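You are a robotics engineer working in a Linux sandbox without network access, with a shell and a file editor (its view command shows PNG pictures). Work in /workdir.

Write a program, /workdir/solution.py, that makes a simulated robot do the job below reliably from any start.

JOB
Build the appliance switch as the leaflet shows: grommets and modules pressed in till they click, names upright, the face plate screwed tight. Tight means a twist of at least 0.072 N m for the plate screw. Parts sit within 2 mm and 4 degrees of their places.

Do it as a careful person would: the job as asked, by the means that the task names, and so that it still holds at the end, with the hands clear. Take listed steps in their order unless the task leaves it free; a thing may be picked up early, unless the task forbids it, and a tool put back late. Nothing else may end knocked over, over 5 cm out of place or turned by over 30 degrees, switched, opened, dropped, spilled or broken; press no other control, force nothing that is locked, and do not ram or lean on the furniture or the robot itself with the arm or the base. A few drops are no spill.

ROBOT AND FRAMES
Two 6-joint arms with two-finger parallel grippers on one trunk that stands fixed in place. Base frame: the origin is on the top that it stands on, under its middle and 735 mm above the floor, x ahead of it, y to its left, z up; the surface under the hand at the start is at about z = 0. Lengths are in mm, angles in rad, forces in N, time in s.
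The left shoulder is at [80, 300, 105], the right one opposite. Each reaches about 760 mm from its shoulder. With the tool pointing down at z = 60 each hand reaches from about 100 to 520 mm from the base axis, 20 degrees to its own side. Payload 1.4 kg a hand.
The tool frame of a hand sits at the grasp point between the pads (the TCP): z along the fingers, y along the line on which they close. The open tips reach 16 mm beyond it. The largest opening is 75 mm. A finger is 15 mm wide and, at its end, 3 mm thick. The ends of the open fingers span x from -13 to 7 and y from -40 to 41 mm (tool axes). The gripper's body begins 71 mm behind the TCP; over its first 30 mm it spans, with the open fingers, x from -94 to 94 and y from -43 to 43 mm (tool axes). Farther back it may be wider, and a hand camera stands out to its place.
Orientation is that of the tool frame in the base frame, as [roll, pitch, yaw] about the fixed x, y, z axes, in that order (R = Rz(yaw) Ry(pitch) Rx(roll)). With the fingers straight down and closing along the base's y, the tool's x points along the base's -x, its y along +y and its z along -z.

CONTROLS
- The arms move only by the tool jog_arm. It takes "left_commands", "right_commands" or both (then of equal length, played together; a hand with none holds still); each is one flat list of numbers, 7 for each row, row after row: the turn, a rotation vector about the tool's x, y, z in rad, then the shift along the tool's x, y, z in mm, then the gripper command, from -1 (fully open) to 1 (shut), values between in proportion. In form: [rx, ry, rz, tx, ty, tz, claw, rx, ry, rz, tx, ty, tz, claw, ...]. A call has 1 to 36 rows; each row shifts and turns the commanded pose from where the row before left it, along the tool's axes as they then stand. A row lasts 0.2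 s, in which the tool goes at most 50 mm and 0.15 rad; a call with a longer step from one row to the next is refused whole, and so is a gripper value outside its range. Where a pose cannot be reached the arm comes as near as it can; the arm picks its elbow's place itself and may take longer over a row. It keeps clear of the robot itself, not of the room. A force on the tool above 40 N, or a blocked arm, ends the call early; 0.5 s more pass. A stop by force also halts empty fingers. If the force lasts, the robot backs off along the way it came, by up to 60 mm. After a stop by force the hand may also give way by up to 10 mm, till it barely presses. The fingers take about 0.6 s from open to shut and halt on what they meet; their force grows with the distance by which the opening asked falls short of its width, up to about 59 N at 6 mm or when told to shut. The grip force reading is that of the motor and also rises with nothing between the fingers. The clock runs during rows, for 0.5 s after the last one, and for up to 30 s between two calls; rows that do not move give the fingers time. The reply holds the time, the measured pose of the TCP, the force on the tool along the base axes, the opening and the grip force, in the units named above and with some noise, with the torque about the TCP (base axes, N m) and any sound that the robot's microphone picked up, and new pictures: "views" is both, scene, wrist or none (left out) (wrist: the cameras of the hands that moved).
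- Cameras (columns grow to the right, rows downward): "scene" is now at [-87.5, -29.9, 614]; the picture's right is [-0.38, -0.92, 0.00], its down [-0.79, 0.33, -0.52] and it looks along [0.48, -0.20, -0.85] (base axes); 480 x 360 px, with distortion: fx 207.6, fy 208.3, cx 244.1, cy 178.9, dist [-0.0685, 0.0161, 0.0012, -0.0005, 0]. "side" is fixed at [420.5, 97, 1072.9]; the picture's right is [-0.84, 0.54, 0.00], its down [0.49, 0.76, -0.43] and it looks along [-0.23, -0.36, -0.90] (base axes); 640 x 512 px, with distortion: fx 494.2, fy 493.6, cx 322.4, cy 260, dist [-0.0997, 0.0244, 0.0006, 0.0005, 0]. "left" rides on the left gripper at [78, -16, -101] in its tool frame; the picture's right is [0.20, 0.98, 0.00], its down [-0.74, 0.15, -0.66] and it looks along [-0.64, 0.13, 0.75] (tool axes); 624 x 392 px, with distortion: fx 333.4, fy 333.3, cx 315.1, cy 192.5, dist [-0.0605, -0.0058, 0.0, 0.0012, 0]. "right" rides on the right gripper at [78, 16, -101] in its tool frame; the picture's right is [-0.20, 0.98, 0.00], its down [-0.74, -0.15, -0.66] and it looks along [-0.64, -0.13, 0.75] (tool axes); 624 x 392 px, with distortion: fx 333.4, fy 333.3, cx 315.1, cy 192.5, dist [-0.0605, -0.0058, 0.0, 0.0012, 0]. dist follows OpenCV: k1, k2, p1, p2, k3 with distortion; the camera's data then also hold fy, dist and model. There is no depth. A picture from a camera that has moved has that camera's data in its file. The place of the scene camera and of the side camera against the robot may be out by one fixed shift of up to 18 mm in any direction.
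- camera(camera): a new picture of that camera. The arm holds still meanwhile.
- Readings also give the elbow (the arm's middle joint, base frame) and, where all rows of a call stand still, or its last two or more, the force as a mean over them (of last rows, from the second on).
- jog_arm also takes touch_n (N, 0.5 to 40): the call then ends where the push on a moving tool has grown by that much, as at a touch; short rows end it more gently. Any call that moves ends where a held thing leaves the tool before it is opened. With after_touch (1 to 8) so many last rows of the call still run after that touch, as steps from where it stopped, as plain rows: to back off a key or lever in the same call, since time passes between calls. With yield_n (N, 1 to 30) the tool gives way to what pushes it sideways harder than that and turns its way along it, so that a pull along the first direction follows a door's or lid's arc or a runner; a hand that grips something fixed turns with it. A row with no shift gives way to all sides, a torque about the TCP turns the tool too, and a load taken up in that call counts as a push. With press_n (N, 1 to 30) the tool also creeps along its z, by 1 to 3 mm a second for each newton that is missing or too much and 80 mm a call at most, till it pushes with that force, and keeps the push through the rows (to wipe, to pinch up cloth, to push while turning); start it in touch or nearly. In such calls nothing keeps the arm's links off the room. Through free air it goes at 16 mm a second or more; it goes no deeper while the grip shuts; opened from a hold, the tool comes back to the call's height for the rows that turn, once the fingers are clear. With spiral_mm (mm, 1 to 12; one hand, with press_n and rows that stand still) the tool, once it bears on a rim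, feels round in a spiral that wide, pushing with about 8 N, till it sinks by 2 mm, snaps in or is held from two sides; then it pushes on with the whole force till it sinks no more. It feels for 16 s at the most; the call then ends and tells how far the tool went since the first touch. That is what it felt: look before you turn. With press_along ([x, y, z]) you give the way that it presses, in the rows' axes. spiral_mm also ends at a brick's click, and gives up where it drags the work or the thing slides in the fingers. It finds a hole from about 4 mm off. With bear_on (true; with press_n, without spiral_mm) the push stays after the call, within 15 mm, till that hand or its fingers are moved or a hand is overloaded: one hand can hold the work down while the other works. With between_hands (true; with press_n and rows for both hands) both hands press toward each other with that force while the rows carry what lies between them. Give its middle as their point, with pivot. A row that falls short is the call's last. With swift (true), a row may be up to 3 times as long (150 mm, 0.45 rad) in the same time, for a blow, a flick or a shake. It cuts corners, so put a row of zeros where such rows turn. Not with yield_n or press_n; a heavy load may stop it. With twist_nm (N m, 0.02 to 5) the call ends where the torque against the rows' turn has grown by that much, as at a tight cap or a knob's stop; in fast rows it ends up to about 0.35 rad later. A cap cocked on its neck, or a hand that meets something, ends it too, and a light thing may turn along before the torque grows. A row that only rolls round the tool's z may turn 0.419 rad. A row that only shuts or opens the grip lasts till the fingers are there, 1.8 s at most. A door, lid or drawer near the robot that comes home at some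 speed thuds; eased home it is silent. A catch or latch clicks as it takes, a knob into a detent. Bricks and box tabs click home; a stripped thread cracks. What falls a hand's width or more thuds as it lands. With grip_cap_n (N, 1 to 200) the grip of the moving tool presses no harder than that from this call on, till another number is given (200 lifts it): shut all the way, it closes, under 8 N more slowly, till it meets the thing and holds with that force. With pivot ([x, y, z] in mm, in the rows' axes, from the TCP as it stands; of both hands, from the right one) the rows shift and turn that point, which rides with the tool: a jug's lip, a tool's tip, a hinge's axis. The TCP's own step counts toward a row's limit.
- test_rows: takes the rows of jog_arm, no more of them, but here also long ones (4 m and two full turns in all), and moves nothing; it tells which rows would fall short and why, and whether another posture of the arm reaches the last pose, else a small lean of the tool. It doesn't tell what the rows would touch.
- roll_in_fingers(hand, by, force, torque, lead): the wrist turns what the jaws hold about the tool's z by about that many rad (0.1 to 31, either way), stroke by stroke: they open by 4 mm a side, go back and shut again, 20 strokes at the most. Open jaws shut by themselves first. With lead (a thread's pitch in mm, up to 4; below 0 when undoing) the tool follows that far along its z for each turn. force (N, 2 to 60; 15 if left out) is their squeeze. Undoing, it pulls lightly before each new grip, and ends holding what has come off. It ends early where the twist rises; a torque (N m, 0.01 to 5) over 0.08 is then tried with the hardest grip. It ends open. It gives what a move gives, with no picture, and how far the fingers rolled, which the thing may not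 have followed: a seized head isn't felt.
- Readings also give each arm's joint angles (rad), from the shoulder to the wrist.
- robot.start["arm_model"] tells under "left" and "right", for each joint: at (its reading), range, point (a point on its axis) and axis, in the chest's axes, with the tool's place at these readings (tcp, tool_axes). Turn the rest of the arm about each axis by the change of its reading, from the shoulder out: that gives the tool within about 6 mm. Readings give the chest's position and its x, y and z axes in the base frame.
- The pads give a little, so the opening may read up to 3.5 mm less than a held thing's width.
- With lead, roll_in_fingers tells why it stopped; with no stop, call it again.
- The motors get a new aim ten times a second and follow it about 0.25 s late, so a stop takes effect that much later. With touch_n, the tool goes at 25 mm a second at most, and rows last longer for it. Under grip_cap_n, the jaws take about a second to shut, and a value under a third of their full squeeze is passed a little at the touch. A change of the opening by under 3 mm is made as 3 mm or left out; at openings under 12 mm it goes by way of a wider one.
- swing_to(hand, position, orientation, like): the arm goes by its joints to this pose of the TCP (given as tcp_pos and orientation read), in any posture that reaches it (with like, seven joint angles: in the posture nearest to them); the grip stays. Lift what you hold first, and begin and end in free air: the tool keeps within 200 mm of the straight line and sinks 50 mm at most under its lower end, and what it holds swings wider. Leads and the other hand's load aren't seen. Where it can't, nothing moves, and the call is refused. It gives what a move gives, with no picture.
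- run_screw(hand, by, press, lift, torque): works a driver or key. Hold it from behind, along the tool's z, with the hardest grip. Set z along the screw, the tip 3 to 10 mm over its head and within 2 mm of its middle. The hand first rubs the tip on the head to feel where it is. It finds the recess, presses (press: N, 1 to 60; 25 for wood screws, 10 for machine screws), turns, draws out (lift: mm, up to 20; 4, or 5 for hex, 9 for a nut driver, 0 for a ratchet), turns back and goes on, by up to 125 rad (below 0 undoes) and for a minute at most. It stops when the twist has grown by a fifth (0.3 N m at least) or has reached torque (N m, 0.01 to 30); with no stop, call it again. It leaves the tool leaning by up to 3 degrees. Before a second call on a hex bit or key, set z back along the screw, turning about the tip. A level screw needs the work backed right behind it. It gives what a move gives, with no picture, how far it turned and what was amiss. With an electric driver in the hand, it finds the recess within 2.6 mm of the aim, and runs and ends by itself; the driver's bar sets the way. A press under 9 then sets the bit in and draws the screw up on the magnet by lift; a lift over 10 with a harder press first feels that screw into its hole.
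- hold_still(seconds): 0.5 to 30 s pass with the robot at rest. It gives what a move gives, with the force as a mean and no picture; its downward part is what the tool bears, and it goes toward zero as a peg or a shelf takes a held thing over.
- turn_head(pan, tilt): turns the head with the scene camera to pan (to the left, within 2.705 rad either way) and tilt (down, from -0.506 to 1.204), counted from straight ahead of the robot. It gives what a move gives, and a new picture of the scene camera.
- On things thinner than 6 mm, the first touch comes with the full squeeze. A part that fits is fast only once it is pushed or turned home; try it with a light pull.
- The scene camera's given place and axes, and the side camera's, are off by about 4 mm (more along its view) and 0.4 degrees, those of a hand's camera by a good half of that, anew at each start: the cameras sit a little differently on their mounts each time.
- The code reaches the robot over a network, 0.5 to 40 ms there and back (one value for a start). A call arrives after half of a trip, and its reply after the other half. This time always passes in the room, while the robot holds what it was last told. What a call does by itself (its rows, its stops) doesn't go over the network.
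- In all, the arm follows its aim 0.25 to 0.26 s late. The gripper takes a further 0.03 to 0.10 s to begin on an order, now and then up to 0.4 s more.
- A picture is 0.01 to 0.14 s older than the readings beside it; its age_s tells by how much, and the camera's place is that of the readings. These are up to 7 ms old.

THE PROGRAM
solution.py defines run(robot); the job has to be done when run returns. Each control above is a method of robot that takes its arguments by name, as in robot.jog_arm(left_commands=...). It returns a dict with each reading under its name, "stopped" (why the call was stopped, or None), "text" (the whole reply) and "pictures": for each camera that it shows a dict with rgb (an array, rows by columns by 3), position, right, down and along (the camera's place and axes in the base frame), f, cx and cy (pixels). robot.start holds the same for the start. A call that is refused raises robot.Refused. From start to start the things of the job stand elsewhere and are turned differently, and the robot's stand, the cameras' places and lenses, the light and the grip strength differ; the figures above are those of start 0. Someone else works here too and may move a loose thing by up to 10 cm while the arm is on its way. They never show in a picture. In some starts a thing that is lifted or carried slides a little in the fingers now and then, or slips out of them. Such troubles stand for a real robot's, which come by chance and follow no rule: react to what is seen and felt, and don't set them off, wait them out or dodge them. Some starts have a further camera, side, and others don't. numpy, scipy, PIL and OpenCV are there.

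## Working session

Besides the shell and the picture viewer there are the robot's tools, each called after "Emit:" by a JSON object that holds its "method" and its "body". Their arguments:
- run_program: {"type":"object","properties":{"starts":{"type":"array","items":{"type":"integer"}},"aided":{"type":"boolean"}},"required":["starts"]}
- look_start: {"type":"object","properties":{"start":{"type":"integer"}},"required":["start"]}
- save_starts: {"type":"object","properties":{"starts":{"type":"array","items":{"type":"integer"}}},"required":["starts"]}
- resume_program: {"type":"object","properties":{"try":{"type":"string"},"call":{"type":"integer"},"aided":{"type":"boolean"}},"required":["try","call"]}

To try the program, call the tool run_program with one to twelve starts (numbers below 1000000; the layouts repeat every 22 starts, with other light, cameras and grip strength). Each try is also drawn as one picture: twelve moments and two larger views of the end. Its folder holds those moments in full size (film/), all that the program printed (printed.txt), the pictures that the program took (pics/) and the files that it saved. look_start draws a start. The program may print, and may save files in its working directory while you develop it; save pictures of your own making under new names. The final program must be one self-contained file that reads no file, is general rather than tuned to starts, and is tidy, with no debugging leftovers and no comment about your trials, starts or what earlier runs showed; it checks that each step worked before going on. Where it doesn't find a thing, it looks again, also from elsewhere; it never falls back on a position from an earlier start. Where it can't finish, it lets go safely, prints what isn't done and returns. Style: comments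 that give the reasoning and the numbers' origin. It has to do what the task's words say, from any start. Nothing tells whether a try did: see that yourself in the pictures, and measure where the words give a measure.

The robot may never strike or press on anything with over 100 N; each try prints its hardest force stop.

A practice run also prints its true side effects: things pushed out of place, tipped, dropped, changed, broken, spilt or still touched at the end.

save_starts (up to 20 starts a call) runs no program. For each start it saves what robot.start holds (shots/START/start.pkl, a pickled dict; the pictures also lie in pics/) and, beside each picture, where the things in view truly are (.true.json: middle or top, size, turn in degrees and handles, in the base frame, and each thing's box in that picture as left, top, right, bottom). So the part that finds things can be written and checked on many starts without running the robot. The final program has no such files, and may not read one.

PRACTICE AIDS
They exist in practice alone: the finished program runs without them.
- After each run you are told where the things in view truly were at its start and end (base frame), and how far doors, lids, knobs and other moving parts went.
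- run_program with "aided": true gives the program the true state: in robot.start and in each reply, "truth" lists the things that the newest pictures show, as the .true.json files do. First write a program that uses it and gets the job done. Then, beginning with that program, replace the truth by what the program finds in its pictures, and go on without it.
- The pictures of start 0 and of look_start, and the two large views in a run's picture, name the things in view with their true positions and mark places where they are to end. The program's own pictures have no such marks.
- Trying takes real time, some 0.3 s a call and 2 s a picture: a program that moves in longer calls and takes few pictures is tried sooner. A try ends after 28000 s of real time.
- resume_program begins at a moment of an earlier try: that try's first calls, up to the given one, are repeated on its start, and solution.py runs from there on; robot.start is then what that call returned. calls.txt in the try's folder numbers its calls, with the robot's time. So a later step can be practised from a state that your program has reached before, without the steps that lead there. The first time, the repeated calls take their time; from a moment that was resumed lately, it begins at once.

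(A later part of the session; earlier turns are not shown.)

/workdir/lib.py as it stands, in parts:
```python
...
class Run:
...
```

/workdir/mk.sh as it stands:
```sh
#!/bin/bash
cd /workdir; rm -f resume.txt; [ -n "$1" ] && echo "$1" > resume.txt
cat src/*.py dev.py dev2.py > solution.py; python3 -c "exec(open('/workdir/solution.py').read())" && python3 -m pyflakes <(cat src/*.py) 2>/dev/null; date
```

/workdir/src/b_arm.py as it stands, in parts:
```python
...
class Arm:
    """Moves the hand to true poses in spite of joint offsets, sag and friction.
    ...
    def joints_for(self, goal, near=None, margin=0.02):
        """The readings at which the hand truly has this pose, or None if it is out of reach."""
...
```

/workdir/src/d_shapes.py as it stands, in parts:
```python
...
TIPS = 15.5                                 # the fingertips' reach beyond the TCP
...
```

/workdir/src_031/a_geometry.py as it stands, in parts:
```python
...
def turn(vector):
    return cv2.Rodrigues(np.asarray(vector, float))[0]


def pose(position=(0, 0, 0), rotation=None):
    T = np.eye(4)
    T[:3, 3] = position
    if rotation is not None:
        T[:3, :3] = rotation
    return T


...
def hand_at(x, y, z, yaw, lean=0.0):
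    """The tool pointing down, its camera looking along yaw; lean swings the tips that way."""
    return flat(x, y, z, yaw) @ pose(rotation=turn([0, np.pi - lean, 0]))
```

```bash
cd /workdir && grep -n -A14 '== tap' runs/034_start80/notes.txt | cut -c1-170; cat > t68.py <<'E'
from t13 import *
r=Run('runs/034_start80')
import collections
c=collections.Counter(n for n,k,x in r.log); print(c)
for n,k,x in r.log:
    if n=='test_rows': last=x
print(last)
class R: start=r.start
a=Arm(R,'right'); print(a.chain.limits, a.axis)
for reach in(70,82,95,110,125):
  for yaw in(0,np.pi/2,np.pi):
    out=[]
    for lean in np.arange(-.6,.7,.1):
        T=pose((60+reach,-300,22),turn([0,-lean,0])@hand_at(0,0,0,yaw)[:3,:3])@pose((0,0,-TIPS))
        if a.joints_for(T,margin=.035) is not None: out.append(round(lean,1))
    print(reach,round(yaw,1),out[:1],out[-1:], a.joints_for(pose((60+reach,-300,22),turn([0,-out[0],0])@hand_at(0,0,0,yaw)[:3,:3])@pose((0,0,-TIPS))) if out else '')
E
python3 t68.py; grep test_rows runs/034_start80/calls.txt | tail -3 | cut -c1-500
```

```text
108:[180 v54 297s] == tap module call 180
109-[185 v54 297s]   plan_grasp [ 157. -332.   -0.] yaw -84 z [-0.    0.25 -0.97] aside 0 open 52 room 19.9
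110-[188 v55 306s]   !! confirm the module is not where it was seen
111-[411 v55 309s]   !! plan_grasp the module is out of reach
112-[632 v55 372s]   !! plan_grasp the module is out of reach
113-[853 v55 436s]   !! plan_grasp the module is out of reach
114-[1074 v55 500s]   !! plan_grasp the module is out of reach
115-[1295 v55 566s]   !! plan_grasp the module is out of reach
116-[1516 v55 631s]   !! plan_grasp the module is out of reach
117-[1737 v55 696s]   !! plan_grasp the module is out of reach
118-[1958 v55 761s]   !! plan_grasp the module is out of reach
119-[2179 v55 820s]   !! plan_grasp the module is out of reach
120-[2400 v55 882s]   !! plan_grasp the module is out of reach
121-[2621 v55 948s]   !! plan_grasp the module is out of reach
Counter({'test_rows': 2425, 'jog_arm': 120, 'camera': 57, 'swing_to': 22})
{'stopped': None, 'right hand would fall short': "row 7, 8, 9, 10, 11, 12 (row 7: the arm would meet the robot's body; short by 5.0 mm and 0.332 rad; no clear posture reaches the last pose from here)", 'truth': [{'name': 'grid yoke', 'centre': [323.0, -295.0, 52.0], 'size': [131.0, 48.0, 8.0], 'yaw': -90.0, 'tilt': 0, 'foot_top_z': [48.0, 56.0]}, {'name': 'grid yoke', 'centre': [387.0, -295.0, 52.0], 'size': [131.0, 48.0, 8.0], 'yaw': -90.0, 'tilt': 0, 'foot_top_z': [48.0, 56.0]}, {'name': 'face plate', 'centre': [308.0, -92.0, 22.0], 'size': [146.0, 146.0, 8.0], 'yaw': -98.0, 'tilt': 0, 'foot_top_z': [18.0, 26.0]}, {'name': 'cable grommet', 'centre': [367.0, -267.0, 23.0], 'size': [26.0, 26.0, 16.0], 'yaw': -150.0, 'tilt': 0, 'foot_top_z': [15.0, 31.0]}, {'name': 'cable grommet', 'centre': [367.0, -323.0, 23.0], 'size': [26.0, 26.0, 16.0], 'yaw': 10.0, 'tilt': 0, 'foot_top_z': [15.0, 31.0]}, {'name': 'oven switch module', 'centre': [311.0, -504.0, 17.0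], 'size': [24.0, 38.0, 35.0], 'yaw': -98.0, 'tilt': 0, 'foot_top_z': [0.0, 35.0]}, {'name': 'hob switch module', 'centre': [163.0, -523.0, 17.0], 'size': [24.0, 38.0, 35.0], 'yaw': -67.0, 'tilt': 0, 'foot_top_z': [0.0, 35.0]}, {'name': 'hood switch module', 'centre': [325.0, -630.0, 17.0], 'size': [24.0, 38.0, 35.0], 'yaw': -70.0, 'tilt': 0, 'foot_top_z': [0.0, 35.0]}, {'name': 'boiling tap switch module', 'centre': [141.0, -289.0, 17.0], 'size': [24.0, 38.0, 35.0], 'yaw': -89.0, 'tilt': 0, 'foot_top_z': [0.0, 35.0]}, {'name': 'fridge switch module', 'centre': [148.0, -619.0, 17.0], 'size': [24.0, 38.0, 35.0], 'yaw': -57.0, 'tilt': 0, 'foot_top_z': [0.0, 35.0]}, {'name': 'freezer switch module', 'centre': [246.0, -467.0, 17.0], 'size': [24.0, 38.0, 35.0], 'yaw': -99.0, 'tilt': 0, 'foot_top_z': [0.0, 35.0]}, {'name': 'dishwasher switch module', 'centre': [186.0, -399.0, 17.0], 'size': [24.0, 38.0, 35.0], 'yaw': -99.0, 'tilt': 0, 'foot_top_z': [0.0, 35.0]}, {'name': 'wine cooler switch module', 'centre': [328.0, -446.0, 17.0], 'size': [24.0, 38.0, 35.0], 'yaw': -88.0, 'tilt': 0, 'foot_top_z': [0.0, 35.0]}, {'name': 'leg socket', 'centre': [356.0, 243.0, 28.0], 'size': [58.0, 58.0, 44.0], 'yaw': -90.0, 'tilt': 0, 'foot_top_z': [6.0, 50.0]}, {'name': 'levelling foot', 'centre': [465.0, 243.0, 21.0], 'size': [58.0, 58.0, 42.0], 'yaw': -90.0, 'tilt': 0, 'foot_top_z': [0.0, 42.0]}, {'name': 'socket block', 'centre': [310.0, 243.0, 9.0], 'size': [66.0, 160.0, 18.0], 'yaw': -90.0, 'tilt': 0, 'foot_top_z': [0.0, 18.0]}]}
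[[-2.58  3.02]
 [-1.54  2.06]
 [ 0.03  3.05]
 [-1.54  1.54]
 [ 0.03  3.11]
 [-2.06  2.06]] [  60.1 -300. ]
70 0 [np.float64(-0.6)] [np.float64(0.5)] [0.   0.13 2.36 1.25 1.57 0.  ]
70 1.6 [np.float64(-0.6)] [np.float64(0.5)] [ 0.25 -0.05  2.43  1.35  1.43 -1.36]
70 3.1 [] [] 
82 0 [np.float64(-0.6)] [np.float64(0.6)] [0.   0.17 2.31 1.26 1.57 0.  ]
82 1.6 [np.float64(-0.6)] [np.float64(0.6)] [ 0.23 -0.01  2.39  1.35  1.44 -1.38]
82 3.1 [] [] 
95 0 [np.float64(-0.6)] [np.float64(0.6)] [0.   0.22 2.26 1.27 1.57 0.  ]
95 1.6 [np.float64(-0.6)] [np.float64(0.6)] [ 0.22  0.04  2.34  1.35  1.45 -1.39]
95 3.1 [] [] 
110 0 [np.float64(-0.6)] [np.float64(0.6)] [0.   0.26 2.19 1.29 1.57 0.  ]
110 1.6 [np.float64(-0.6)] [np.float64(0.6)] [ 0.2   0.09  2.28  1.36  1.46 -1.4 ]
110 3.1 [] [] 
125 0 [np.float64(-0.6)] [np.float64(0.6)] [0.   0.31 2.12 1.3  1.57 0.  ]
125 1.6 [np.float64(-0.6)] [np.float64(0.6)] [ 0.19  0.15  2.22  1.37  1.46 -1.41]
125 3.1 [] [] 
2619 1008.2 s test_rows
2620 1008.7 s test_rows
2621 1008.8 s test_rows
```

```bash
cd /workdir && rm -rf src_036 && cp -r src src_036 && ./mk.sh
```

```text
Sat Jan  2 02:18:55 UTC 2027
```

Emit:
{"method": "run_program", "body": {"starts": [84,85,86,87,88,89,90,91,92,93,94,95], "aided": true}}

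```text
start 84: the program ran to its end; ended at 1521 s after 915 calls; force stops 0; side effects: none; picture: runs/037_start84/film.png
truly, at the start (base frame, mm): grid yoke middle [191.0, -99.0, 22.0], turned -91.0 degrees; grid yoke middle [269.0, -100.0, 22.0], turned -91.0 degrees; face plate middle [396.0, -102.0, 22.0], turned -91.0 degrees; cable grommet middle [385.0, -457.0, 8.0], turned -93.0 degrees; cable grommet middle [399.0, -515.0, 8.0], turned -61.0 degrees; oven switch module middle [334.0, -508.0, 17.0], turned -105.0 degrees; hob switch module middle [178.0, -585.0, 17.0], turned -53.0 degrees; hood switch module middle [411.0, -567.0, 17.0], turned -98.0 degrees; boiling tap switch module middle [160.0, -353.0, 17.0], turned -103.0 degrees; fridge switch module middle [253.0, -623.0, 17.0], turned -80.0 degrees; freezer switch module middle [400.0, -612.0, 17.0], turned -97.0 degrees; dishwasher switch module middle [196.0, -409.0, 17.0], turned -119.0 degrees; wine cooler switch module middle [290.0, -456.0, 17.0], turned -69.0 degrees; plate screw middle [458.0, -495.0, 21.0], turned -96.0 degrees; leg socket middle [356.0, 243.0, 28.0], turned -90.0 degrees; levelling foot middle [465.0, 243.0, 21.0], turned -90.0 degrees
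truly, at the end (base frame, mm): grid yoke middle [319.0, -293.0, 52.0], turned -91.0 degrees; grid yoke middle [384.0, -294.0, 52.0], turned -91.0 degrees; face plate middle [351.0, -294.0, 64.0], turned -91.0 degrees; cable grommet middle [364.0, -266.0, 23.0], turned -153.0 degrees; cable grommet middle [363.0, -322.0, 23.0], turned 58.0 degrees; oven switch module middle [384.0, -253.0, 56.0], turned -91.0 degrees; hob switch module middle [384.0, -280.0, 56.0], turned -91.0 degrees; hood switch module middle [383.0, -307.0, 56.0], turned -91.0 degrees; boiling tap switch module middle [383.0, -334.0, 56.0], turned -91.0 degrees; fridge switch module middle [320.0, -252.0, 56.0], turned -91.0 degrees; freezer switch module middle [319.0, -279.0, 56.0], turned -91.0 degrees; dishwasher switch module middle [319.0, -306.0, 56.0], turned -91.0 degrees; wine cooler switch module middle [319.0, -333.0, 56.0], turned -91.0 degrees; leg socket middle [356.0, 243.0, 28.0], turned -90.0 degrees; levelling foot middle [465.0, 243.0, 21.0], turned -90.0 degrees; socket block middle [310.0, 243.0, 9.0], turned -90.0 degrees
truly, parts that move: way bar (green end pushed in: it drives in; red: o slides from -5 (shut) to 5 (open) mm: 5 at the start, 5 to 5 on the way, 5 at the end; electric cross screwdriver shaft turns from 0 (shut) to 360 (open) degrees: -0 at the start, -0 to -0 on the way, -0 at the end
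right screw: the fingers shut to 0.0 mm, which is no screw's head
right screw: the fingers shut to 0.0 mm, which is no screw's head
right screw: the fingers shut to 2.6 mm, which is no screw's head
right screw: the fingers shut to 2.3 mm, which is no screw's head
Stopped: the twist was not reached at the right screw. Not done: tightening.

start 85: the program ran to its end; ended at 2179 s after 1103 calls; force stops 0; side effects: none; picture: runs/037_start85/film.png
truly, at the start (base frame, mm): grid yoke middle [182.0, -102.0, 22.0], turned -90.0 degrees; grid yoke middle [260.0, -102.0, 22.0], turned -90.0 degrees; face plate middle [387.0, -103.0, 22.0], turned -90.0 degrees; cable grommet middle [354.0, -448.0, 8.0], turned -115.0 degrees; cable grommet middle [384.0, -521.0, 8.0], turned -107.0 degrees; oven switch module middle [296.0, -503.0, 17.0], turned -90.0 degrees; hob switch module middle [134.0, -477.0, 17.0], turned -61.0 degrees; hood switch module middle [319.0, -669.0, 17.0], turned -72.0 degrees; boiling tap switch module middle [181.0, -356.0, 17.0], turned -62.0 degrees; fridge switch module middle [197.0, -620.0, 17.0], turned -92.0 degrees; freezer switch module middle [364.0, -597.0, 17.0], turned -55.0 degrees; dishwasher switch module middle [299.0, -581.0, 17.0], turned -74.0 degrees; wine cooler switch module middle [225.0, -445.0, 17.0], turned -124.0 degrees; leg socket middle [356.0, 243.0, 28.0], turned -90.0 degrees; levelling foot middle [465.0, 243.0, 21.0], turned -90.0 degrees; socket block middle [310.0, 243.0, 9.0], turned -90.0 degrees
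truly, at the end (base frame, mm): grid yoke middle [300.0, -299.0, 52.0], turned -82.0 degrees; grid yoke middle [364.0, -290.0, 52.0], turned -82.0 degrees; face plate middle [332.0, -296.0, 64.0], turned -82.0 degrees; cable grommet middle [340.0, -265.0, 23.0], turned -166.0 degrees; cable grommet middle [348.0, -321.0, 23.0], turned 23.0 degrees; oven switch module middle [358.0, -250.0, 56.0], turned -81.0 degrees; hob switch module middle [362.0, -277.0, 55.0], turned -82.0 degrees; hood switch module middle [366.0, -303.0, 56.0], turned -82.0 degrees; boiling tap switch module middle [370.0, -330.0, 56.0], turned -82.0 degrees; fridge switch module middle [295.0, -259.0, 56.0], turned -82.0 degrees; freezer switch module middle [298.0, -286.0, 56.0], turned -82.0 degrees; dishwasher switch module middle [302.0, -312.0, 56.0], turned -82.0 degrees; wine cooler switch module middle [306.0, -339.0, 56.0], turned -82.0 degrees; leg socket middle [356.0, 243.0, 28.0], turned -90.0 degrees; levelling foot middle [465.0, 243.0, 21.0], turned -90.0 degrees; socket block middle [310.0, 243.0, 9.0], turned -90.0 degrees
right screw: it keeps standing on the rim
left screw: the fingers shut to 0.0 mm, which is no screw's head
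left screw: the box was not where it had been
The switch is built.

start 86: the program ran to its end; ended at 2083 s after 1015 calls; force stops 0; side effects: none; picture: runs/037_start86/film.png
truly, at the start (base frame, mm): grid yoke middle [175.0, -88.0, 22.0], turned -90.0 degrees; grid yoke middle [253.0, -89.0, 22.0], turned -90.0 degrees; face plate middle [380.0, -90.0, 22.0], turned -90.0 degrees; cable grommet middle [429.0, -449.0, 8.0], turned -112.0 degrees; cable grommet middle [425.0, -506.0, 8.0], turned -115.0 degrees; oven switch module middle [187.0, -419.0, 17.0], turned -90.0 degrees; hob switch module middle [182.0, -543.0, 17.0], turned -102.0 degrees; hood switch module middle [302.0, -652.0, 17.0], turned -104.0 degrees; boiling tap switch module middle [233.0, -470.0, 17.0], turned -90.0 degrees; fridge switch module middle [143.0, -593.0, 17.0], turned -107.0 degrees; freezer switch module middle [308.0, -516.0, 17.0], turned -104.0 degrees; dishwasher switch module middle [117.0, -418.0, 17.0], turned -105.0 degrees; wine cooler switch module middle [305.0, -440.0, 17.0], turned -94.0 degrees; leg socket middle [356.0, 243.0, 28.0], turned -90.0 degrees; levelling foot middle [465.0, 243.0, 21.0], turned -90.0 degrees; socket block middle [310.0, 243.0, 9.0], turned -90.0 degrees
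truly, at the end (base frame, mm): grid yoke middle [322.0, -294.0, 52.0], turned -90.0 degrees; grid yoke middle [386.0, -294.0, 52.0], turned -90.0 degrees; face plate middle [354.0, -294.0, 64.0], turned -90.0 degrees; cable grommet middle [366.0, -266.0, 23.0], turned -172.0 degrees; cable grommet middle [366.0, -322.0, 23.0], turned -24.0 degrees; oven switch module middle [386.0, -253.0, 55.0], turned -90.0 degrees; hob switch module middle [386.0, -280.0, 55.0], turned -90.0 degrees; hood switch module middle [386.0, -307.0, 55.0], turned -90.0 degrees; boiling tap switch module middle [385.0, -334.0, 55.0], turned -90.0 degrees; fridge switch module middle [322.0, -253.0, 56.0], turned -91.0 degrees; freezer switch module middle [322.0, -280.0, 55.0], turned -90.0 degrees; dishwasher switch module middle [322.0, -307.0, 55.0], turned -90.0 degrees; wine cooler switch module middle [322.0, -334.0, 56.0], turned -90.0 degrees; leg socket middle [356.0, 243.0, 28.0], turned -90.0 degrees; levelling foot middle [465.0, 243.0, 21.0], turned -90.0 degrees; socket block middle [310.0, 243.0, 9.0], turned -90.0 degrees
truly, parts that move: way bar (green end pushed in: it drives in; red: o slides from -5 (shut) to 5 (open) mm: 5 at the start, 5 to 5 on the way, 5 at the end; electric cross screwdriver shaft turns from 0 (shut) to 360 (open) degrees: -0 at the start, -0 to -0 on the way, -0 at the end
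freezer module: the module is not where it was seen
The switch is built.

start 87: the program ran to its end; ended at 2302 s after 1126 calls; force stops 2, the hardest at 107 N; side effects: none; picture: runs/037_start87/film.png
truly, at the start (base frame, mm): grid yoke middle [128.0, -94.0, 22.0], turned -87.0 degrees; grid yoke middle [206.0, -90.0, 22.0], turned -87.0 degrees; face plate middle [333.0, -83.0, 22.0], turned -87.0 degrees; cable grommet middle [415.0, -440.0, 8.0], turned -94.0 degrees; cable grommet middle [420.0, -524.0, 8.0], turned -67.0 degrees; oven switch module middle [339.0, -512.0, 17.0], turned -87.0 degrees; hob switch module middle [157.0, -478.0, 17.0], turned -86.0 degrees; hood switch module middle [341.0, -658.0, 17.0], turned -100.0 degrees; boiling tap switch module middle [163.0, -405.0, 17.0], turned -68.0 degrees; fridge switch module middle [190.0, -560.0, 17.0], turned -107.0 degrees; freezer switch module middle [273.0, -575.0, 17.0], turned -103.0 degrees; dishwasher switch module middle [244.0, -473.0, 17.0], turned -58.0 degrees; wine cooler switch module middle [335.0, -463.0, 17.0], turned -80.0 degrees; leg socket middle [356.0, 243.0, 28.0], turned -90.0 degrees; levelling foot middle [465.0, 243.0, 21.0], turned -90.0 degrees; socket block middle [310.0, 243.0, 9.0], turned -90.0 degrees
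truly, at the end (base frame, mm): grid yoke middle [320.0, -286.0, 52.0], turned -90.0 degrees; grid yoke middle [384.0, -286.0, 52.0], turned -90.0 degrees; face plate middle [353.0, -285.0, 64.0], turned -90.0 degrees; cable grommet middle [365.0, -258.0, 23.0], turned -155.0 degrees; cable grommet middle [365.0, -314.0, 23.0], turned 50.0 degrees; oven switch module middle [384.0, -245.0, 56.0], turned -90.0 degrees; hob switch module middle [385.0, -272.0, 56.0], turned -90.0 degrees; hood switch module middle [384.0, -299.0, 56.0], turned -90.0 degrees; boiling tap switch module middle [385.0, -326.0, 56.0], turned -90.0 degrees; fridge switch module middle [320.0, -246.0, 56.0], turned -90.0 degrees; freezer switch module middle [321.0, -273.0, 55.0], turned -90.0 degrees; dishwasher switch module middle [320.0, -300.0, 56.0], turned -91.0 degrees; wine cooler switch module middle [321.0, -327.0, 56.0], turned -90.0 degrees; leg socket middle [356.0, 243.0, 28.0], turned -90.0 degrees; levelling foot middle [465.0, 243.0, 21.0], turned -90.0 degrees; socket block middle [310.0, 243.0, 9.0], turned -90.0 degrees
truly, parts that move: way bar (green end pushed in: it drives in; red: o slides from -5 (shut) to 5 (open) mm: 5 at the start, 5 to 5 on the way, 5 at the end; electric cross screwdriver shaft turns from 0 (shut) to 360 (open) degrees: 0 at the start, 0 to 0 on the way, 0 at the end
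right grommet: the box was not where it had been
left screw: stopped in row 25 (right hand): the force on the tool passed its limit at 59 N (the readings are from after the stop); the commanded pose is now the measured one
left screw: stopped in row 1 (right hand): the force on the tool passed its limit at 107 N (the readings are from after the stop); the commanded pose is now the measured one
left screw: the fingertips do not meet the plate beside the screw
The switch is built.

start 88: the program ran to its end; ended at 2238 s after 1073 calls; force stops 0; side effects: none; picture: runs/037_start88/film.png
truly, at the start (base frame, mm): grid yoke middle [147.0, -56.0, 22.0], turned -100.0 degrees; grid yoke middle [224.0, -70.0, 22.0], turned -100.0 degrees; face plate middle [349.0, -92.0, 22.0], turned -100.0 degrees; cable grommet middle [335.0, -464.0, 8.0], turned -77.0 degrees; cable grommet middle [274.0, -518.0, 8.0], turned -63.0 degrees; oven switch module middle [326.0, -525.0, 17.0], turned -88.0 degrees; hob switch module middle [182.0, -574.0, 17.0], turned -104.0 degrees; hood switch module middle [322.0, -610.0, 17.0], turned -99.0 degrees; boiling tap switch module middle [181.0, -350.0, 17.0], turned -89.0 degrees; fridge switch module middle [234.0, -668.0, 17.0], turned -106.0 degrees; freezer switch module middle [253.0, -584.0, 17.0], turned -104.0 degrees; dishwasher switch module middle [178.0, -419.0, 17.0], turned -100.0 degrees; wine cooler switch module middle [255.0, -462.0, 17.0], turned -103.0 degrees; leg socket middle [356.0, 243.0, 28.0], turned -90.0 degrees; levelling foot middle [465.0, 243.0, 21.0], turned -90.0 degrees; socket block middle [310.0, 243.0, 9.0], turned -90.0 degrees
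truly, at the end (base frame, mm): grid yoke middle [322.0, -285.0, 52.0], turned -91.0 degrees; grid yoke middle [386.0, -286.0, 52.0], turned -91.0 degrees; face plate middle [354.0, -285.0, 64.0], turned -91.0 degrees; cable grommet middle [367.0, -257.0, 23.0], turned -137.0 degrees; cable grommet middle [366.0, -313.0, 23.0], turned 55.0 degrees; oven switch module middle [386.0, -245.0, 56.0], turned -91.0 degrees; hob switch module middle [386.0, -272.0, 56.0], turned -91.0 degrees; hood switch module middle [385.0, -299.0, 56.0], turned -91.0 degrees; boiling tap switch module middle [385.0, -326.0, 56.0], turned -91.0 degrees; fridge switch module middle [323.0, -244.0, 56.0], turned -91.0 degrees; freezer switch module middle [322.0, -271.0, 56.0], turned -91.0 degrees; dishwasher switch module middle [322.0, -298.0, 56.0], turned -91.0 degrees; wine cooler switch module middle [321.0, -325.0, 56.0], turned -91.0 degrees; leg socket middle [356.0, 243.0, 28.0], turned -90.0 degrees; levelling foot middle [465.0, 243.0, 21.0], turned -90.0 degrees; socket block middle [310.0, 243.0, 9.0], turned -90.0 degrees
truly, parts that move: way bar (green end pushed in: it drives in; red: o slides from -5 (shut) to 5 (open) mm: 5 at the start, 5 to 5 on the way, 5 at the end; electric cross screwdriver shaft turns from 0 (shut) to 360 (open) degrees: -0 at the start, -0 to -0 on the way, -0 at the end
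face plate: it keeps standing on the rim
The switch is built.

start 89: the program ran to its end; ended at 1930 s after 956 calls; force stops 0; side effects: none; picture: runs/037_start89/film.png
truly, at the start (base frame, mm): grid yoke middle [234.0, -94.0, 22.0], turned -91.0 degrees; grid yoke middle [312.0, -96.0, 22.0], turned -91.0 degrees; face plate middle [439.0, -99.0, 22.0], turned -91.0 degrees; cable grommet middle [363.0, -447.0, 8.0], turned -115.0 degrees; cable grommet middle [390.0, -538.0, 8.0], turned -60.0 degrees; oven switch module middle [304.0, -522.0, 17.0], turned -82.0 degrees; hob switch module middle [170.0, -509.0, 17.0], turned -85.0 degrees; hood switch module middle [340.0, -665.0, 17.0], turned -89.0 degrees; boiling tap switch module middle [193.0, -451.0, 17.0], turned -56.0 degrees; fridge switch module middle [112.0, -559.0, 17.0], turned -108.0 degrees; freezer switch module middle [325.0, -614.0, 17.0], turned -70.0 degrees; dishwasher switch module middle [243.0, -533.0, 17.0], turned -92.0 degrees; wine cooler switch module middle [272.0, -456.0, 17.0], turned -85.0 degrees; leg socket middle [356.0, 243.0, 28.0], turned -90.0 degrees; levelling foot middle [465.0, 243.0, 21.0], turned -90.0 degrees; socket block middle [310.0, 243.0, 9.0], turned -90.0 degrees
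truly, at the end (base frame, mm): grid yoke middle [322.0, -293.0, 52.0], turned -91.0 degrees; grid yoke middle [386.0, -294.0, 52.0], turned -91.0 degrees; face plate middle [354.0, -293.0, 64.0], turned -91.0 degrees; cable grommet middle [366.0, -265.0, 23.0], turned -176.0 degrees; cable grommet middle [366.0, -321.0, 23.0], turned 29.0 degrees; oven switch module middle [386.0, -253.0, 56.0], turned -91.0 degrees; hob switch module middle [386.0, -280.0, 56.0], turned -91.0 degrees; hood switch module middle [386.0, -307.0, 56.0], turned -91.0 degrees; boiling tap switch module middle [386.0, -334.0, 56.0], turned -91.0 degrees; fridge switch module middle [323.0, -252.0, 56.0], turned -91.0 degrees; freezer switch module middle [322.0, -279.0, 56.0], turned -91.0 degrees; dishwasher switch module middle [322.0, -306.0, 56.0], turned -91.0 degrees; wine cooler switch module middle [322.0, -333.0, 56.0], turned -91.0 degrees; leg socket middle [356.0, 243.0, 28.0], turned -90.0 degrees; levelling foot middle [465.0, 243.0, 21.0], turned -90.0 degrees; socket block middle [310.0, 243.0, 9.0], turned -90.0 degrees
truly, parts that move: way bar (green end pushed in: it drives in; red: o slides from -5 (shut) to 5 (open) mm: 5 at the start, 5 to 5 on the way, 5 at the end; electric cross screwdriver shaft turns from 0 (shut) to 360 (open) degrees: -0 at the start, -0 to -0 on the way, -0 at the end
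left screw: the fingertips do not meet the plate beside the screw
The switch is built.

start 90: the program ran to its end; ended at 1729 s after 851 calls; force stops 0; side effects: none; picture: runs/037_start90/film.png
truly, at the start (base frame, mm): grid yoke middle [231.0, -61.0, 22.0], turned -95.0 degrees; grid yoke middle [309.0, -68.0, 22.0], turned -95.0 degrees; face plate middle [435.0, -80.0, 22.0], turned -95.0 degrees; cable grommet middle [355.0, -454.0, 8.0], turned -118.0 degrees; cable grommet middle [367.0, -529.0, 8.0], turned -89.0 degrees; oven switch module middle [299.0, -499.0, 17.0], turned -99.0 degrees; hob switch module middle [178.0, -482.0, 17.0], turned -104.0 degrees; hood switch module middle [368.0, -639.0, 17.0], turned -69.0 degrees; boiling tap switch module middle [192.0, -431.0, 17.0], turned -118.0 degrees; fridge switch module middle [193.0, -596.0, 17.0], turned -104.0 degrees; freezer switch module middle [259.0, -594.0, 17.0], turned -90.0 degrees; dishwasher switch module middle [237.0, -515.0, 17.0], turned -95.0 degrees; wine cooler switch module middle [297.0, -453.0, 17.0], turned -85.0 degrees; leg socket middle [356.0, 243.0, 28.0], turned -90.0 degrees; levelling foot middle [465.0, 243.0, 21.0], turned -90.0 degrees; socket block middle [310.0, 243.0, 9.0], turned -90.0 degrees
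truly, at the end (base frame, mm): grid yoke middle [322.0, -291.0, 52.0], turned -90.0 degrees; grid yoke middle [386.0, -291.0, 52.0], turned -91.0 degrees; face plate middle [354.0, -290.0, 64.0], turned -90.0 degrees; cable grommet middle [366.0, -263.0, 23.0], turned -178.0 degrees; cable grommet middle [366.0, -319.0, 23.0], turned 91.0 degrees; oven switch module middle [386.0, -251.0, 56.0], turned -90.0 degrees; hob switch module middle [386.0, -278.0, 55.0], turned -91.0 degrees; hood switch module middle [386.0, -305.0, 56.0], turned -91.0 degrees; boiling tap switch module middle [385.0, -332.0, 55.0], turned -90.0 degrees; fridge switch module middle [322.0, -250.0, 56.0], turned -91.0 degrees; freezer switch module middle [322.0, -277.0, 56.0], turned -91.0 degrees; dishwasher switch module middle [322.0, -304.0, 56.0], turned -91.0 degrees; wine cooler switch module middle [322.0, -331.0, 56.0], turned -91.0 degrees; leg socket middle [356.0, 243.0, 28.0], turned -90.0 degrees; levelling foot middle [465.0, 243.0, 21.0], turned -90.0 degrees; socket block middle [310.0, 243.0, 9.0], turned -90.0 degrees
truly, parts that move: way bar (green end pushed in: it drives in; red: o slides from -5 (shut) to 5 (open) mm: 5 at the start, 5 to 5 on the way, 5 at the end; electric cross screwdriver shaft turns from 0 (shut) to 360 (open) degrees: -0 at the start, -0 to -0 on the way, -0 at the end
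The switch is built.

start 91: the program ran to its end; ended at 2014 s after 961 calls; force stops 0; side effects: none; picture: runs/037_start91/film.png
truly, at the start (base frame, mm): grid yoke middle [191.0, -59.0, 22.0], turned -93.0 degrees; grid yoke middle [269.0, -62.0, 22.0], turned -93.0 degrees; face plate middle [396.0, -68.0, 22.0], turned -93.0 degrees; cable grommet middle [372.0, -468.0, 8.0], turned -104.0 degrees; cable grommet middle [320.0, -558.0, 8.0], turned -120.0 degrees; oven switch module middle [313.0, -498.0, 17.0], turned -99.0 degrees; hob switch module middle [175.0, -574.0, 17.0], turned -96.0 degrees; hood switch module middle [390.0, -597.0, 17.0], turned -104.0 degrees; boiling tap switch module middle [196.0, -400.0, 17.0], turned -58.0 degrees; fridge switch module middle [254.0, -661.0, 17.0], turned -87.0 degrees; freezer switch module middle [204.0, -453.0, 17.0], turned -106.0 degrees; dishwasher switch module middle [172.0, -513.0, 17.0], turned -125.0 degrees; wine cooler switch module middle [318.0, -447.0, 17.0], turned -78.0 degrees; leg socket middle [356.0, 243.0, 28.0], turned -90.0 degrees; levelling foot middle [465.0, 243.0, 21.0], turned -90.0 degrees; socket block middle [310.0, 243.0, 9.0], turned -90.0 degrees
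truly, at the end (base frame, mm): grid yoke middle [323.0, -296.0, 52.0], turned -90.0 degrees; grid yoke middle [387.0, -296.0, 52.0], turned -90.0 degrees; face plate middle [355.0, -297.0, 64.0], turned -90.0 degrees; cable grommet middle [367.0, -268.0, 23.0], turned -165.0 degrees; cable grommet middle [367.0, -324.0, 23.0], turned 30.0 degrees; oven switch module middle [387.0, -255.0, 56.0], turned -90.0 degrees; hob switch module middle [387.0, -282.0, 56.0], turned -90.0 degrees; hood switch module middle [387.0, -309.0, 56.0], turned -91.0 degrees; boiling tap switch module middle [387.0, -336.0, 56.0], turned -90.0 degrees; fridge switch module middle [323.0, -255.0, 56.0], turned -90.0 degrees; freezer switch module middle [323.0, -282.0, 56.0], turned -91.0 degrees; dishwasher switch module middle [323.0, -309.0, 56.0], turned -90.0 degrees; wine cooler switch module middle [323.0, -336.0, 56.0], turned -91.0 degrees; leg socket middle [356.0, 243.0, 28.0], turned -90.0 degrees; levelling foot middle [465.0, 243.0, 21.0], turned -90.0 degrees; socket block middle [310.0, 243.0, 9.0], turned -90.0 degrees
truly, parts that move: way bar (green end pushed in: it drives in; red: o slides from -5 (shut) to 5 (open) mm: 5 at the start, 5 to 5 on the way, 5 at the end
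The switch is built.

start 92: the program ran to its end; ended at 1702 s after 854 calls; force stops 1, the hardest at 59 N; side effects: none; picture: runs/037_start92/film.png
truly, at the start (base frame, mm): grid yoke middle [157.0, -119.0, 22.0], turned -82.0 degrees; grid yoke middle [234.0, -109.0, 22.0], turned -82.0 degrees; face plate middle [360.0, -91.0, 22.0], turned -82.0 degrees; cable grommet middle [390.0, -454.0, 8.0], turned -69.0 degrees; cable grommet middle [379.0, -519.0, 8.0], turned -90.0 degrees; oven switch module middle [329.0, -518.0, 17.0], turned -103.0 degrees; hob switch module middle [154.0, -497.0, 17.0], turned -74.0 degrees; hood switch module middle [398.0, -641.0, 17.0], turned -88.0 degrees; boiling tap switch module middle [189.0, -418.0, 17.0], turned -124.0 degrees; fridge switch module middle [242.0, -577.0, 17.0], turned -85.0 degrees; freezer switch module middle [358.0, -586.0, 17.0], turned -66.0 degrees; dishwasher switch module middle [250.0, -451.0, 17.0], turned -87.0 degrees; wine cooler switch module middle [322.0, -449.0, 17.0], turned -100.0 degrees; leg socket middle [356.0, 243.0, 28.0], turned -90.0 degrees; levelling foot middle [465.0, 243.0, 21.0], turned -90.0 degrees; socket block middle [310.0, 243.0, 9.0], turned -90.0 degrees
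truly, at the end (base frame, mm): grid yoke middle [320.0, -293.0, 52.0], turned -92.0 degrees; grid yoke middle [384.0, -294.0, 52.0], turned -92.0 degrees; face plate middle [353.0, -293.0, 64.0], turned -92.0 degrees; cable grommet middle [365.0, -266.0, 23.0], turned -130.0 degrees; cable grommet middle [363.0, -322.0, 23.0], turned 29.0 degrees; oven switch module middle [386.0, -254.0, 56.0], turned -92.0 degrees; hob switch module middle [385.0, -281.0, 56.0], turned -92.0 degrees; hood switch module middle [384.0, -308.0, 56.0], turned -92.0 degrees; boiling tap switch module middle [383.0, -335.0, 56.0], turned -92.0 degrees; fridge switch module middle [321.0, -252.0, 56.0], turned -92.0 degrees; freezer switch module middle [321.0, -279.0, 55.0], turned -92.0 degrees; dishwasher switch module middle [320.0, -306.0, 56.0], turned -92.0 degrees; wine cooler switch module middle [319.0, -333.0, 56.0], turned -92.0 degrees; leg socket middle [356.0, 243.0, 28.0], turned -90.0 degrees; levelling foot middle [465.0, 243.0, 21.0], turned -90.0 degrees; socket block middle [310.0, 243.0, 9.0], turned -90.0 degrees
truly, parts that move: way bar (green end pushed in: it drives in; red: o slides from -5 (shut) to 5 (open) mm: 5 at the start, 5 to 5 on the way, 5 at the end; electric cross screwdriver shaft turns from 0 (shut) to 360 (open) degrees: -0 at the start, -0 to -0 on the way, -0 at the end
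The switch is built.

start 93: the program ran to its end; ended at 2567 s after 1285 calls; force stops 0; side effects: none; picture: runs/037_start93/film.png
truly, at the start (base frame, mm): grid yoke middle [165.0, -57.0, 22.0], turned -98.0 degrees; grid yoke middle [242.0, -69.0, 22.0], turned -98.0 degrees; face plate middle [368.0, -87.0, 22.0], turned -98.0 degrees; cable grommet middle [353.0, -442.0, 8.0], turned -98.0 degrees; cable grommet middle [398.0, -478.0, 8.0], turned -100.0 degrees; oven switch module middle [339.0, -499.0, 17.0], turned -96.0 degrees; hob switch module middle [142.0, -494.0, 17.0], turned -90.0 degrees; hood switch module middle [360.0, -675.0, 17.0], turned -99.0 degrees; boiling tap switch module middle [169.0, -426.0, 17.0], turned -109.0 degrees; fridge switch module middle [302.0, -640.0, 17.0], turned -98.0 degrees; freezer switch module middle [317.0, -578.0, 17.0], turned -75.0 degrees; dishwasher switch module middle [252.0, -548.0, 17.0], turned -69.0 degrees; wine cooler switch module middle [293.0, -448.0, 17.0], turned -78.0 degrees; leg socket middle [356.0, 243.0, 28.0], turned -90.0 degrees; levelling foot middle [465.0, 243.0, 21.0], turned -90.0 degrees; socket block middle [310.0, 243.0, 9.0], turned -90.0 degrees
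truly, at the end (base frame, mm): grid yoke middle [322.0, -294.0, 52.0], turned -90.0 degrees; grid yoke middle [386.0, -294.0, 52.0], turned -90.0 degrees; face plate middle [354.0, -295.0, 64.0], turned 90.0 degrees; cable grommet middle [366.0, -266.0, 23.0], turned -159.0 degrees; cable grommet middle [366.0, -322.0, 23.0], turned 19.0 degrees; oven switch module middle [386.0, -254.0, 56.0], turned -90.0 degrees; hob switch module middle [386.0, -281.0, 56.0], turned -90.0 degrees; hood switch module middle [386.0, -308.0, 56.0], turned -90.0 degrees; boiling tap switch module middle [387.0, -335.0, 56.0], turned -90.0 degrees; fridge switch module middle [322.0, -254.0, 56.0], turned -90.0 degrees; freezer switch module middle [322.0, -281.0, 56.0], turned -90.0 degrees; dishwasher switch module middle [322.0, -308.0, 56.0], turned -90.0 degrees; wine cooler switch module middle [321.0, -335.0, 56.0], turned -90.0 degrees; leg socket middle [356.0, 243.0, 28.0], turned -90.0 degrees; levelling foot middle [465.0, 243.0, 21.0], turned -90.0 degrees; socket block middle [310.0, 243.0, 9.0], turned -90.0 degrees
truly, parts that move: way bar (green end pushed in: it drives in; red: o slides from -5 (shut) to 5 (open) mm: 5 at the start, 5 to 5 on the way, 5 at the end; electric cross screwdriver shaft turns from 0 (shut) to 360 (open) degrees: -0 at the start, -0 to -0 on the way, -0 at the end
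face plate: it keeps standing on the rim
face plate: it keeps standing on the rim
face plate: it keeps standing on the rim
face plate: it keeps standing on the rim
face plate: stopped in row 6 (right hand): the held thing left the tool; the commanded pose is now the measured one
face plate: it is not home yet
face plate: it keeps standing on the rim
The switch is built.

start 94: the program ran to its end; ended at 2097 s after 1042 calls; force stops 0; side effects: none; picture: runs/037_start94/film.png
truly, at the start (base frame, mm): grid yoke middle [171.0, -64.0, 22.0], turned -93.0 degrees; grid yoke middle [249.0, -69.0, 22.0], turned -93.0 degrees; face plate middle [375.0, -76.0, 22.0], turned -93.0 degrees; cable grommet middle [402.0, -461.0, 8.0], turned -79.0 degrees; cable grommet middle [384.0, -511.0, 8.0], turned -84.0 degrees; oven switch module middle [386.0, -557.0, 17.0], turned -97.0 degrees; hob switch module middle [121.0, -514.0, 17.0], turned -119.0 degrees; hood switch module middle [211.0, -569.0, 17.0], turned -60.0 degrees; boiling tap switch module middle [163.0, -352.0, 17.0], turned -59.0 degrees; fridge switch module middle [153.0, -590.0, 17.0], turned -91.0 degrees; freezer switch module middle [319.0, -599.0, 17.0], turned -96.0 degrees; dishwasher switch module middle [304.0, -505.0, 17.0], turned -109.0 degrees; wine cooler switch module middle [327.0, -456.0, 17.0], turned -103.0 degrees; leg socket middle [356.0, 243.0, 28.0], turned -90.0 degrees; levelling foot middle [465.0, 243.0, 21.0], turned -90.0 degrees; socket block middle [310.0, 243.0, 9.0], turned -90.0 degrees
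truly, at the end (base frame, mm): grid yoke middle [325.0, -288.0, 52.0], turned -91.0 degrees; grid yoke middle [389.0, -289.0, 52.0], turned -91.0 degrees; face plate middle [356.0, -288.0, 64.0], turned -91.0 degrees; cable grommet middle [369.0, -261.0, 23.0], turned -139.0 degrees; cable grommet middle [368.0, -317.0, 23.0], turned 6.0 degrees; oven switch module middle [389.0, -249.0, 56.0], turned -91.0 degrees; hob switch module middle [389.0, -276.0, 55.0], turned -91.0 degrees; hood switch module middle [388.0, -303.0, 55.0], turned -91.0 degrees; boiling tap switch module middle [388.0, -330.0, 56.0], turned -91.0 degrees; fridge switch module middle [325.0, -248.0, 56.0], turned -91.0 degrees; freezer switch module middle [325.0, -275.0, 55.0], turned -91.0 degrees; dishwasher switch module middle [325.0, -302.0, 55.0], turned -91.0 degrees; wine cooler switch module middle [324.0, -329.0, 56.0], turned -91.0 degrees; leg socket middle [356.0, 243.0, 28.0], turned -90.0 degrees; levelling foot middle [465.0, 243.0, 21.0], turned -90.0 degrees; socket block middle [310.0, 243.0, 9.0], turned -90.0 degrees
truly, parts that move: way bar (green end pushed in: it drives in; red: o slides from -5 (shut) to 5 (open) mm: 5 at the start, 5 to 5 on the way, 5 at the end; electric cross screwdriver shaft turns from 0 (shut) to 360 (open) degrees: -0 at the start, -0 to -0 on the way, -0 at the end
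The switch is built.

start 95: the program ran to its end; ended at 1971 s after 973 calls; force stops 1, the hardest at 150 N; side effects: none; picture: runs/037_start95/film.png
truly, at the start (base frame, mm): grid yoke middle [178.0, -97.0, 22.0], turned -87.0 degrees; grid yoke middle [255.0, -92.0, 22.0], turned -87.0 degrees; face plate middle [382.0, -85.0, 22.0], turned -87.0 degrees; cable grommet middle [398.0, -461.0, 8.0], turned -95.0 degrees; cable grommet middle [390.0, -513.0, 8.0], turned -90.0 degrees; oven switch module middle [341.0, -517.0, 17.0], turned -95.0 degrees; hob switch module middle [213.0, -575.0, 17.0], turned -91.0 degrees; hood switch module middle [378.0, -608.0, 17.0], turned -68.0 degrees; boiling tap switch module middle [186.0, -368.0, 17.0], turned -83.0 degrees; fridge switch module middle [272.0, -643.0, 17.0], turned -129.0 degrees; freezer switch module middle [312.0, -590.0, 17.0], turned -95.0 degrees; dishwasher switch module middle [185.0, -501.0, 17.0], turned -100.0 degrees; wine cooler switch module middle [293.0, -457.0, 17.0], turned -73.0 degrees; leg socket middle [356.0, 243.0, 28.0], turned -90.0 degrees; levelling foot middle [465.0, 243.0, 21.0], turned -90.0 degrees; socket block middle [310.0, 243.0, 9.0], turned -90.0 degrees
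truly, at the end (base frame, mm): grid yoke middle [315.0, -299.0, 52.0], turned -86.0 degrees; grid yoke middle [379.0, -295.0, 52.0], turned -86.0 degrees; face plate middle [348.0, -298.0, 64.0], turned -85.0 degrees; cable grommet middle [357.0, -268.0, 23.0], turned -151.0 degrees; cable grommet middle [361.0, -324.0, 23.0], turned -26.0 degrees; oven switch module middle [376.0, -254.0, 55.0], turned -85.0 degrees; hob switch module middle [378.0, -281.0, 55.0], turned -86.0 degrees; hood switch module middle [380.0, -308.0, 56.0], turned -86.0 degrees; boiling tap switch module middle [382.0, -335.0, 56.0], turned -86.0 degrees; fridge switch module middle [313.0, -259.0, 56.0], turned -86.0 degrees; freezer switch module middle [315.0, -286.0, 55.0], turned -86.0 degrees; dishwasher switch module middle [316.0, -313.0, 56.0], turned -86.0 degrees; wine cooler switch module middle [318.0, -340.0, 56.0], turned -86.0 degrees; leg socket middle [356.0, 243.0, 28.0], turned -90.0 degrees; levelling foot middle [465.0, 243.0, 21.0], turned -90.0 degrees; socket block middle [310.0, 243.0, 9.0], turned -90.0 degrees
truly, parts that move: way bar (green end pushed in: it drives in; red: o slides from -5 (shut) to 5 (open) mm: 5 at the start, 5 to 5 on the way, 5 at the end; electric cross screwdriver shaft turns from 0 (shut) to 360 (open) degrees: -0 at the start, -0 to -0 on the way, -0 at the end
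left screw: the hand has been pushed off the screw
left screw: the box was not where it had been
The switch is built.
```

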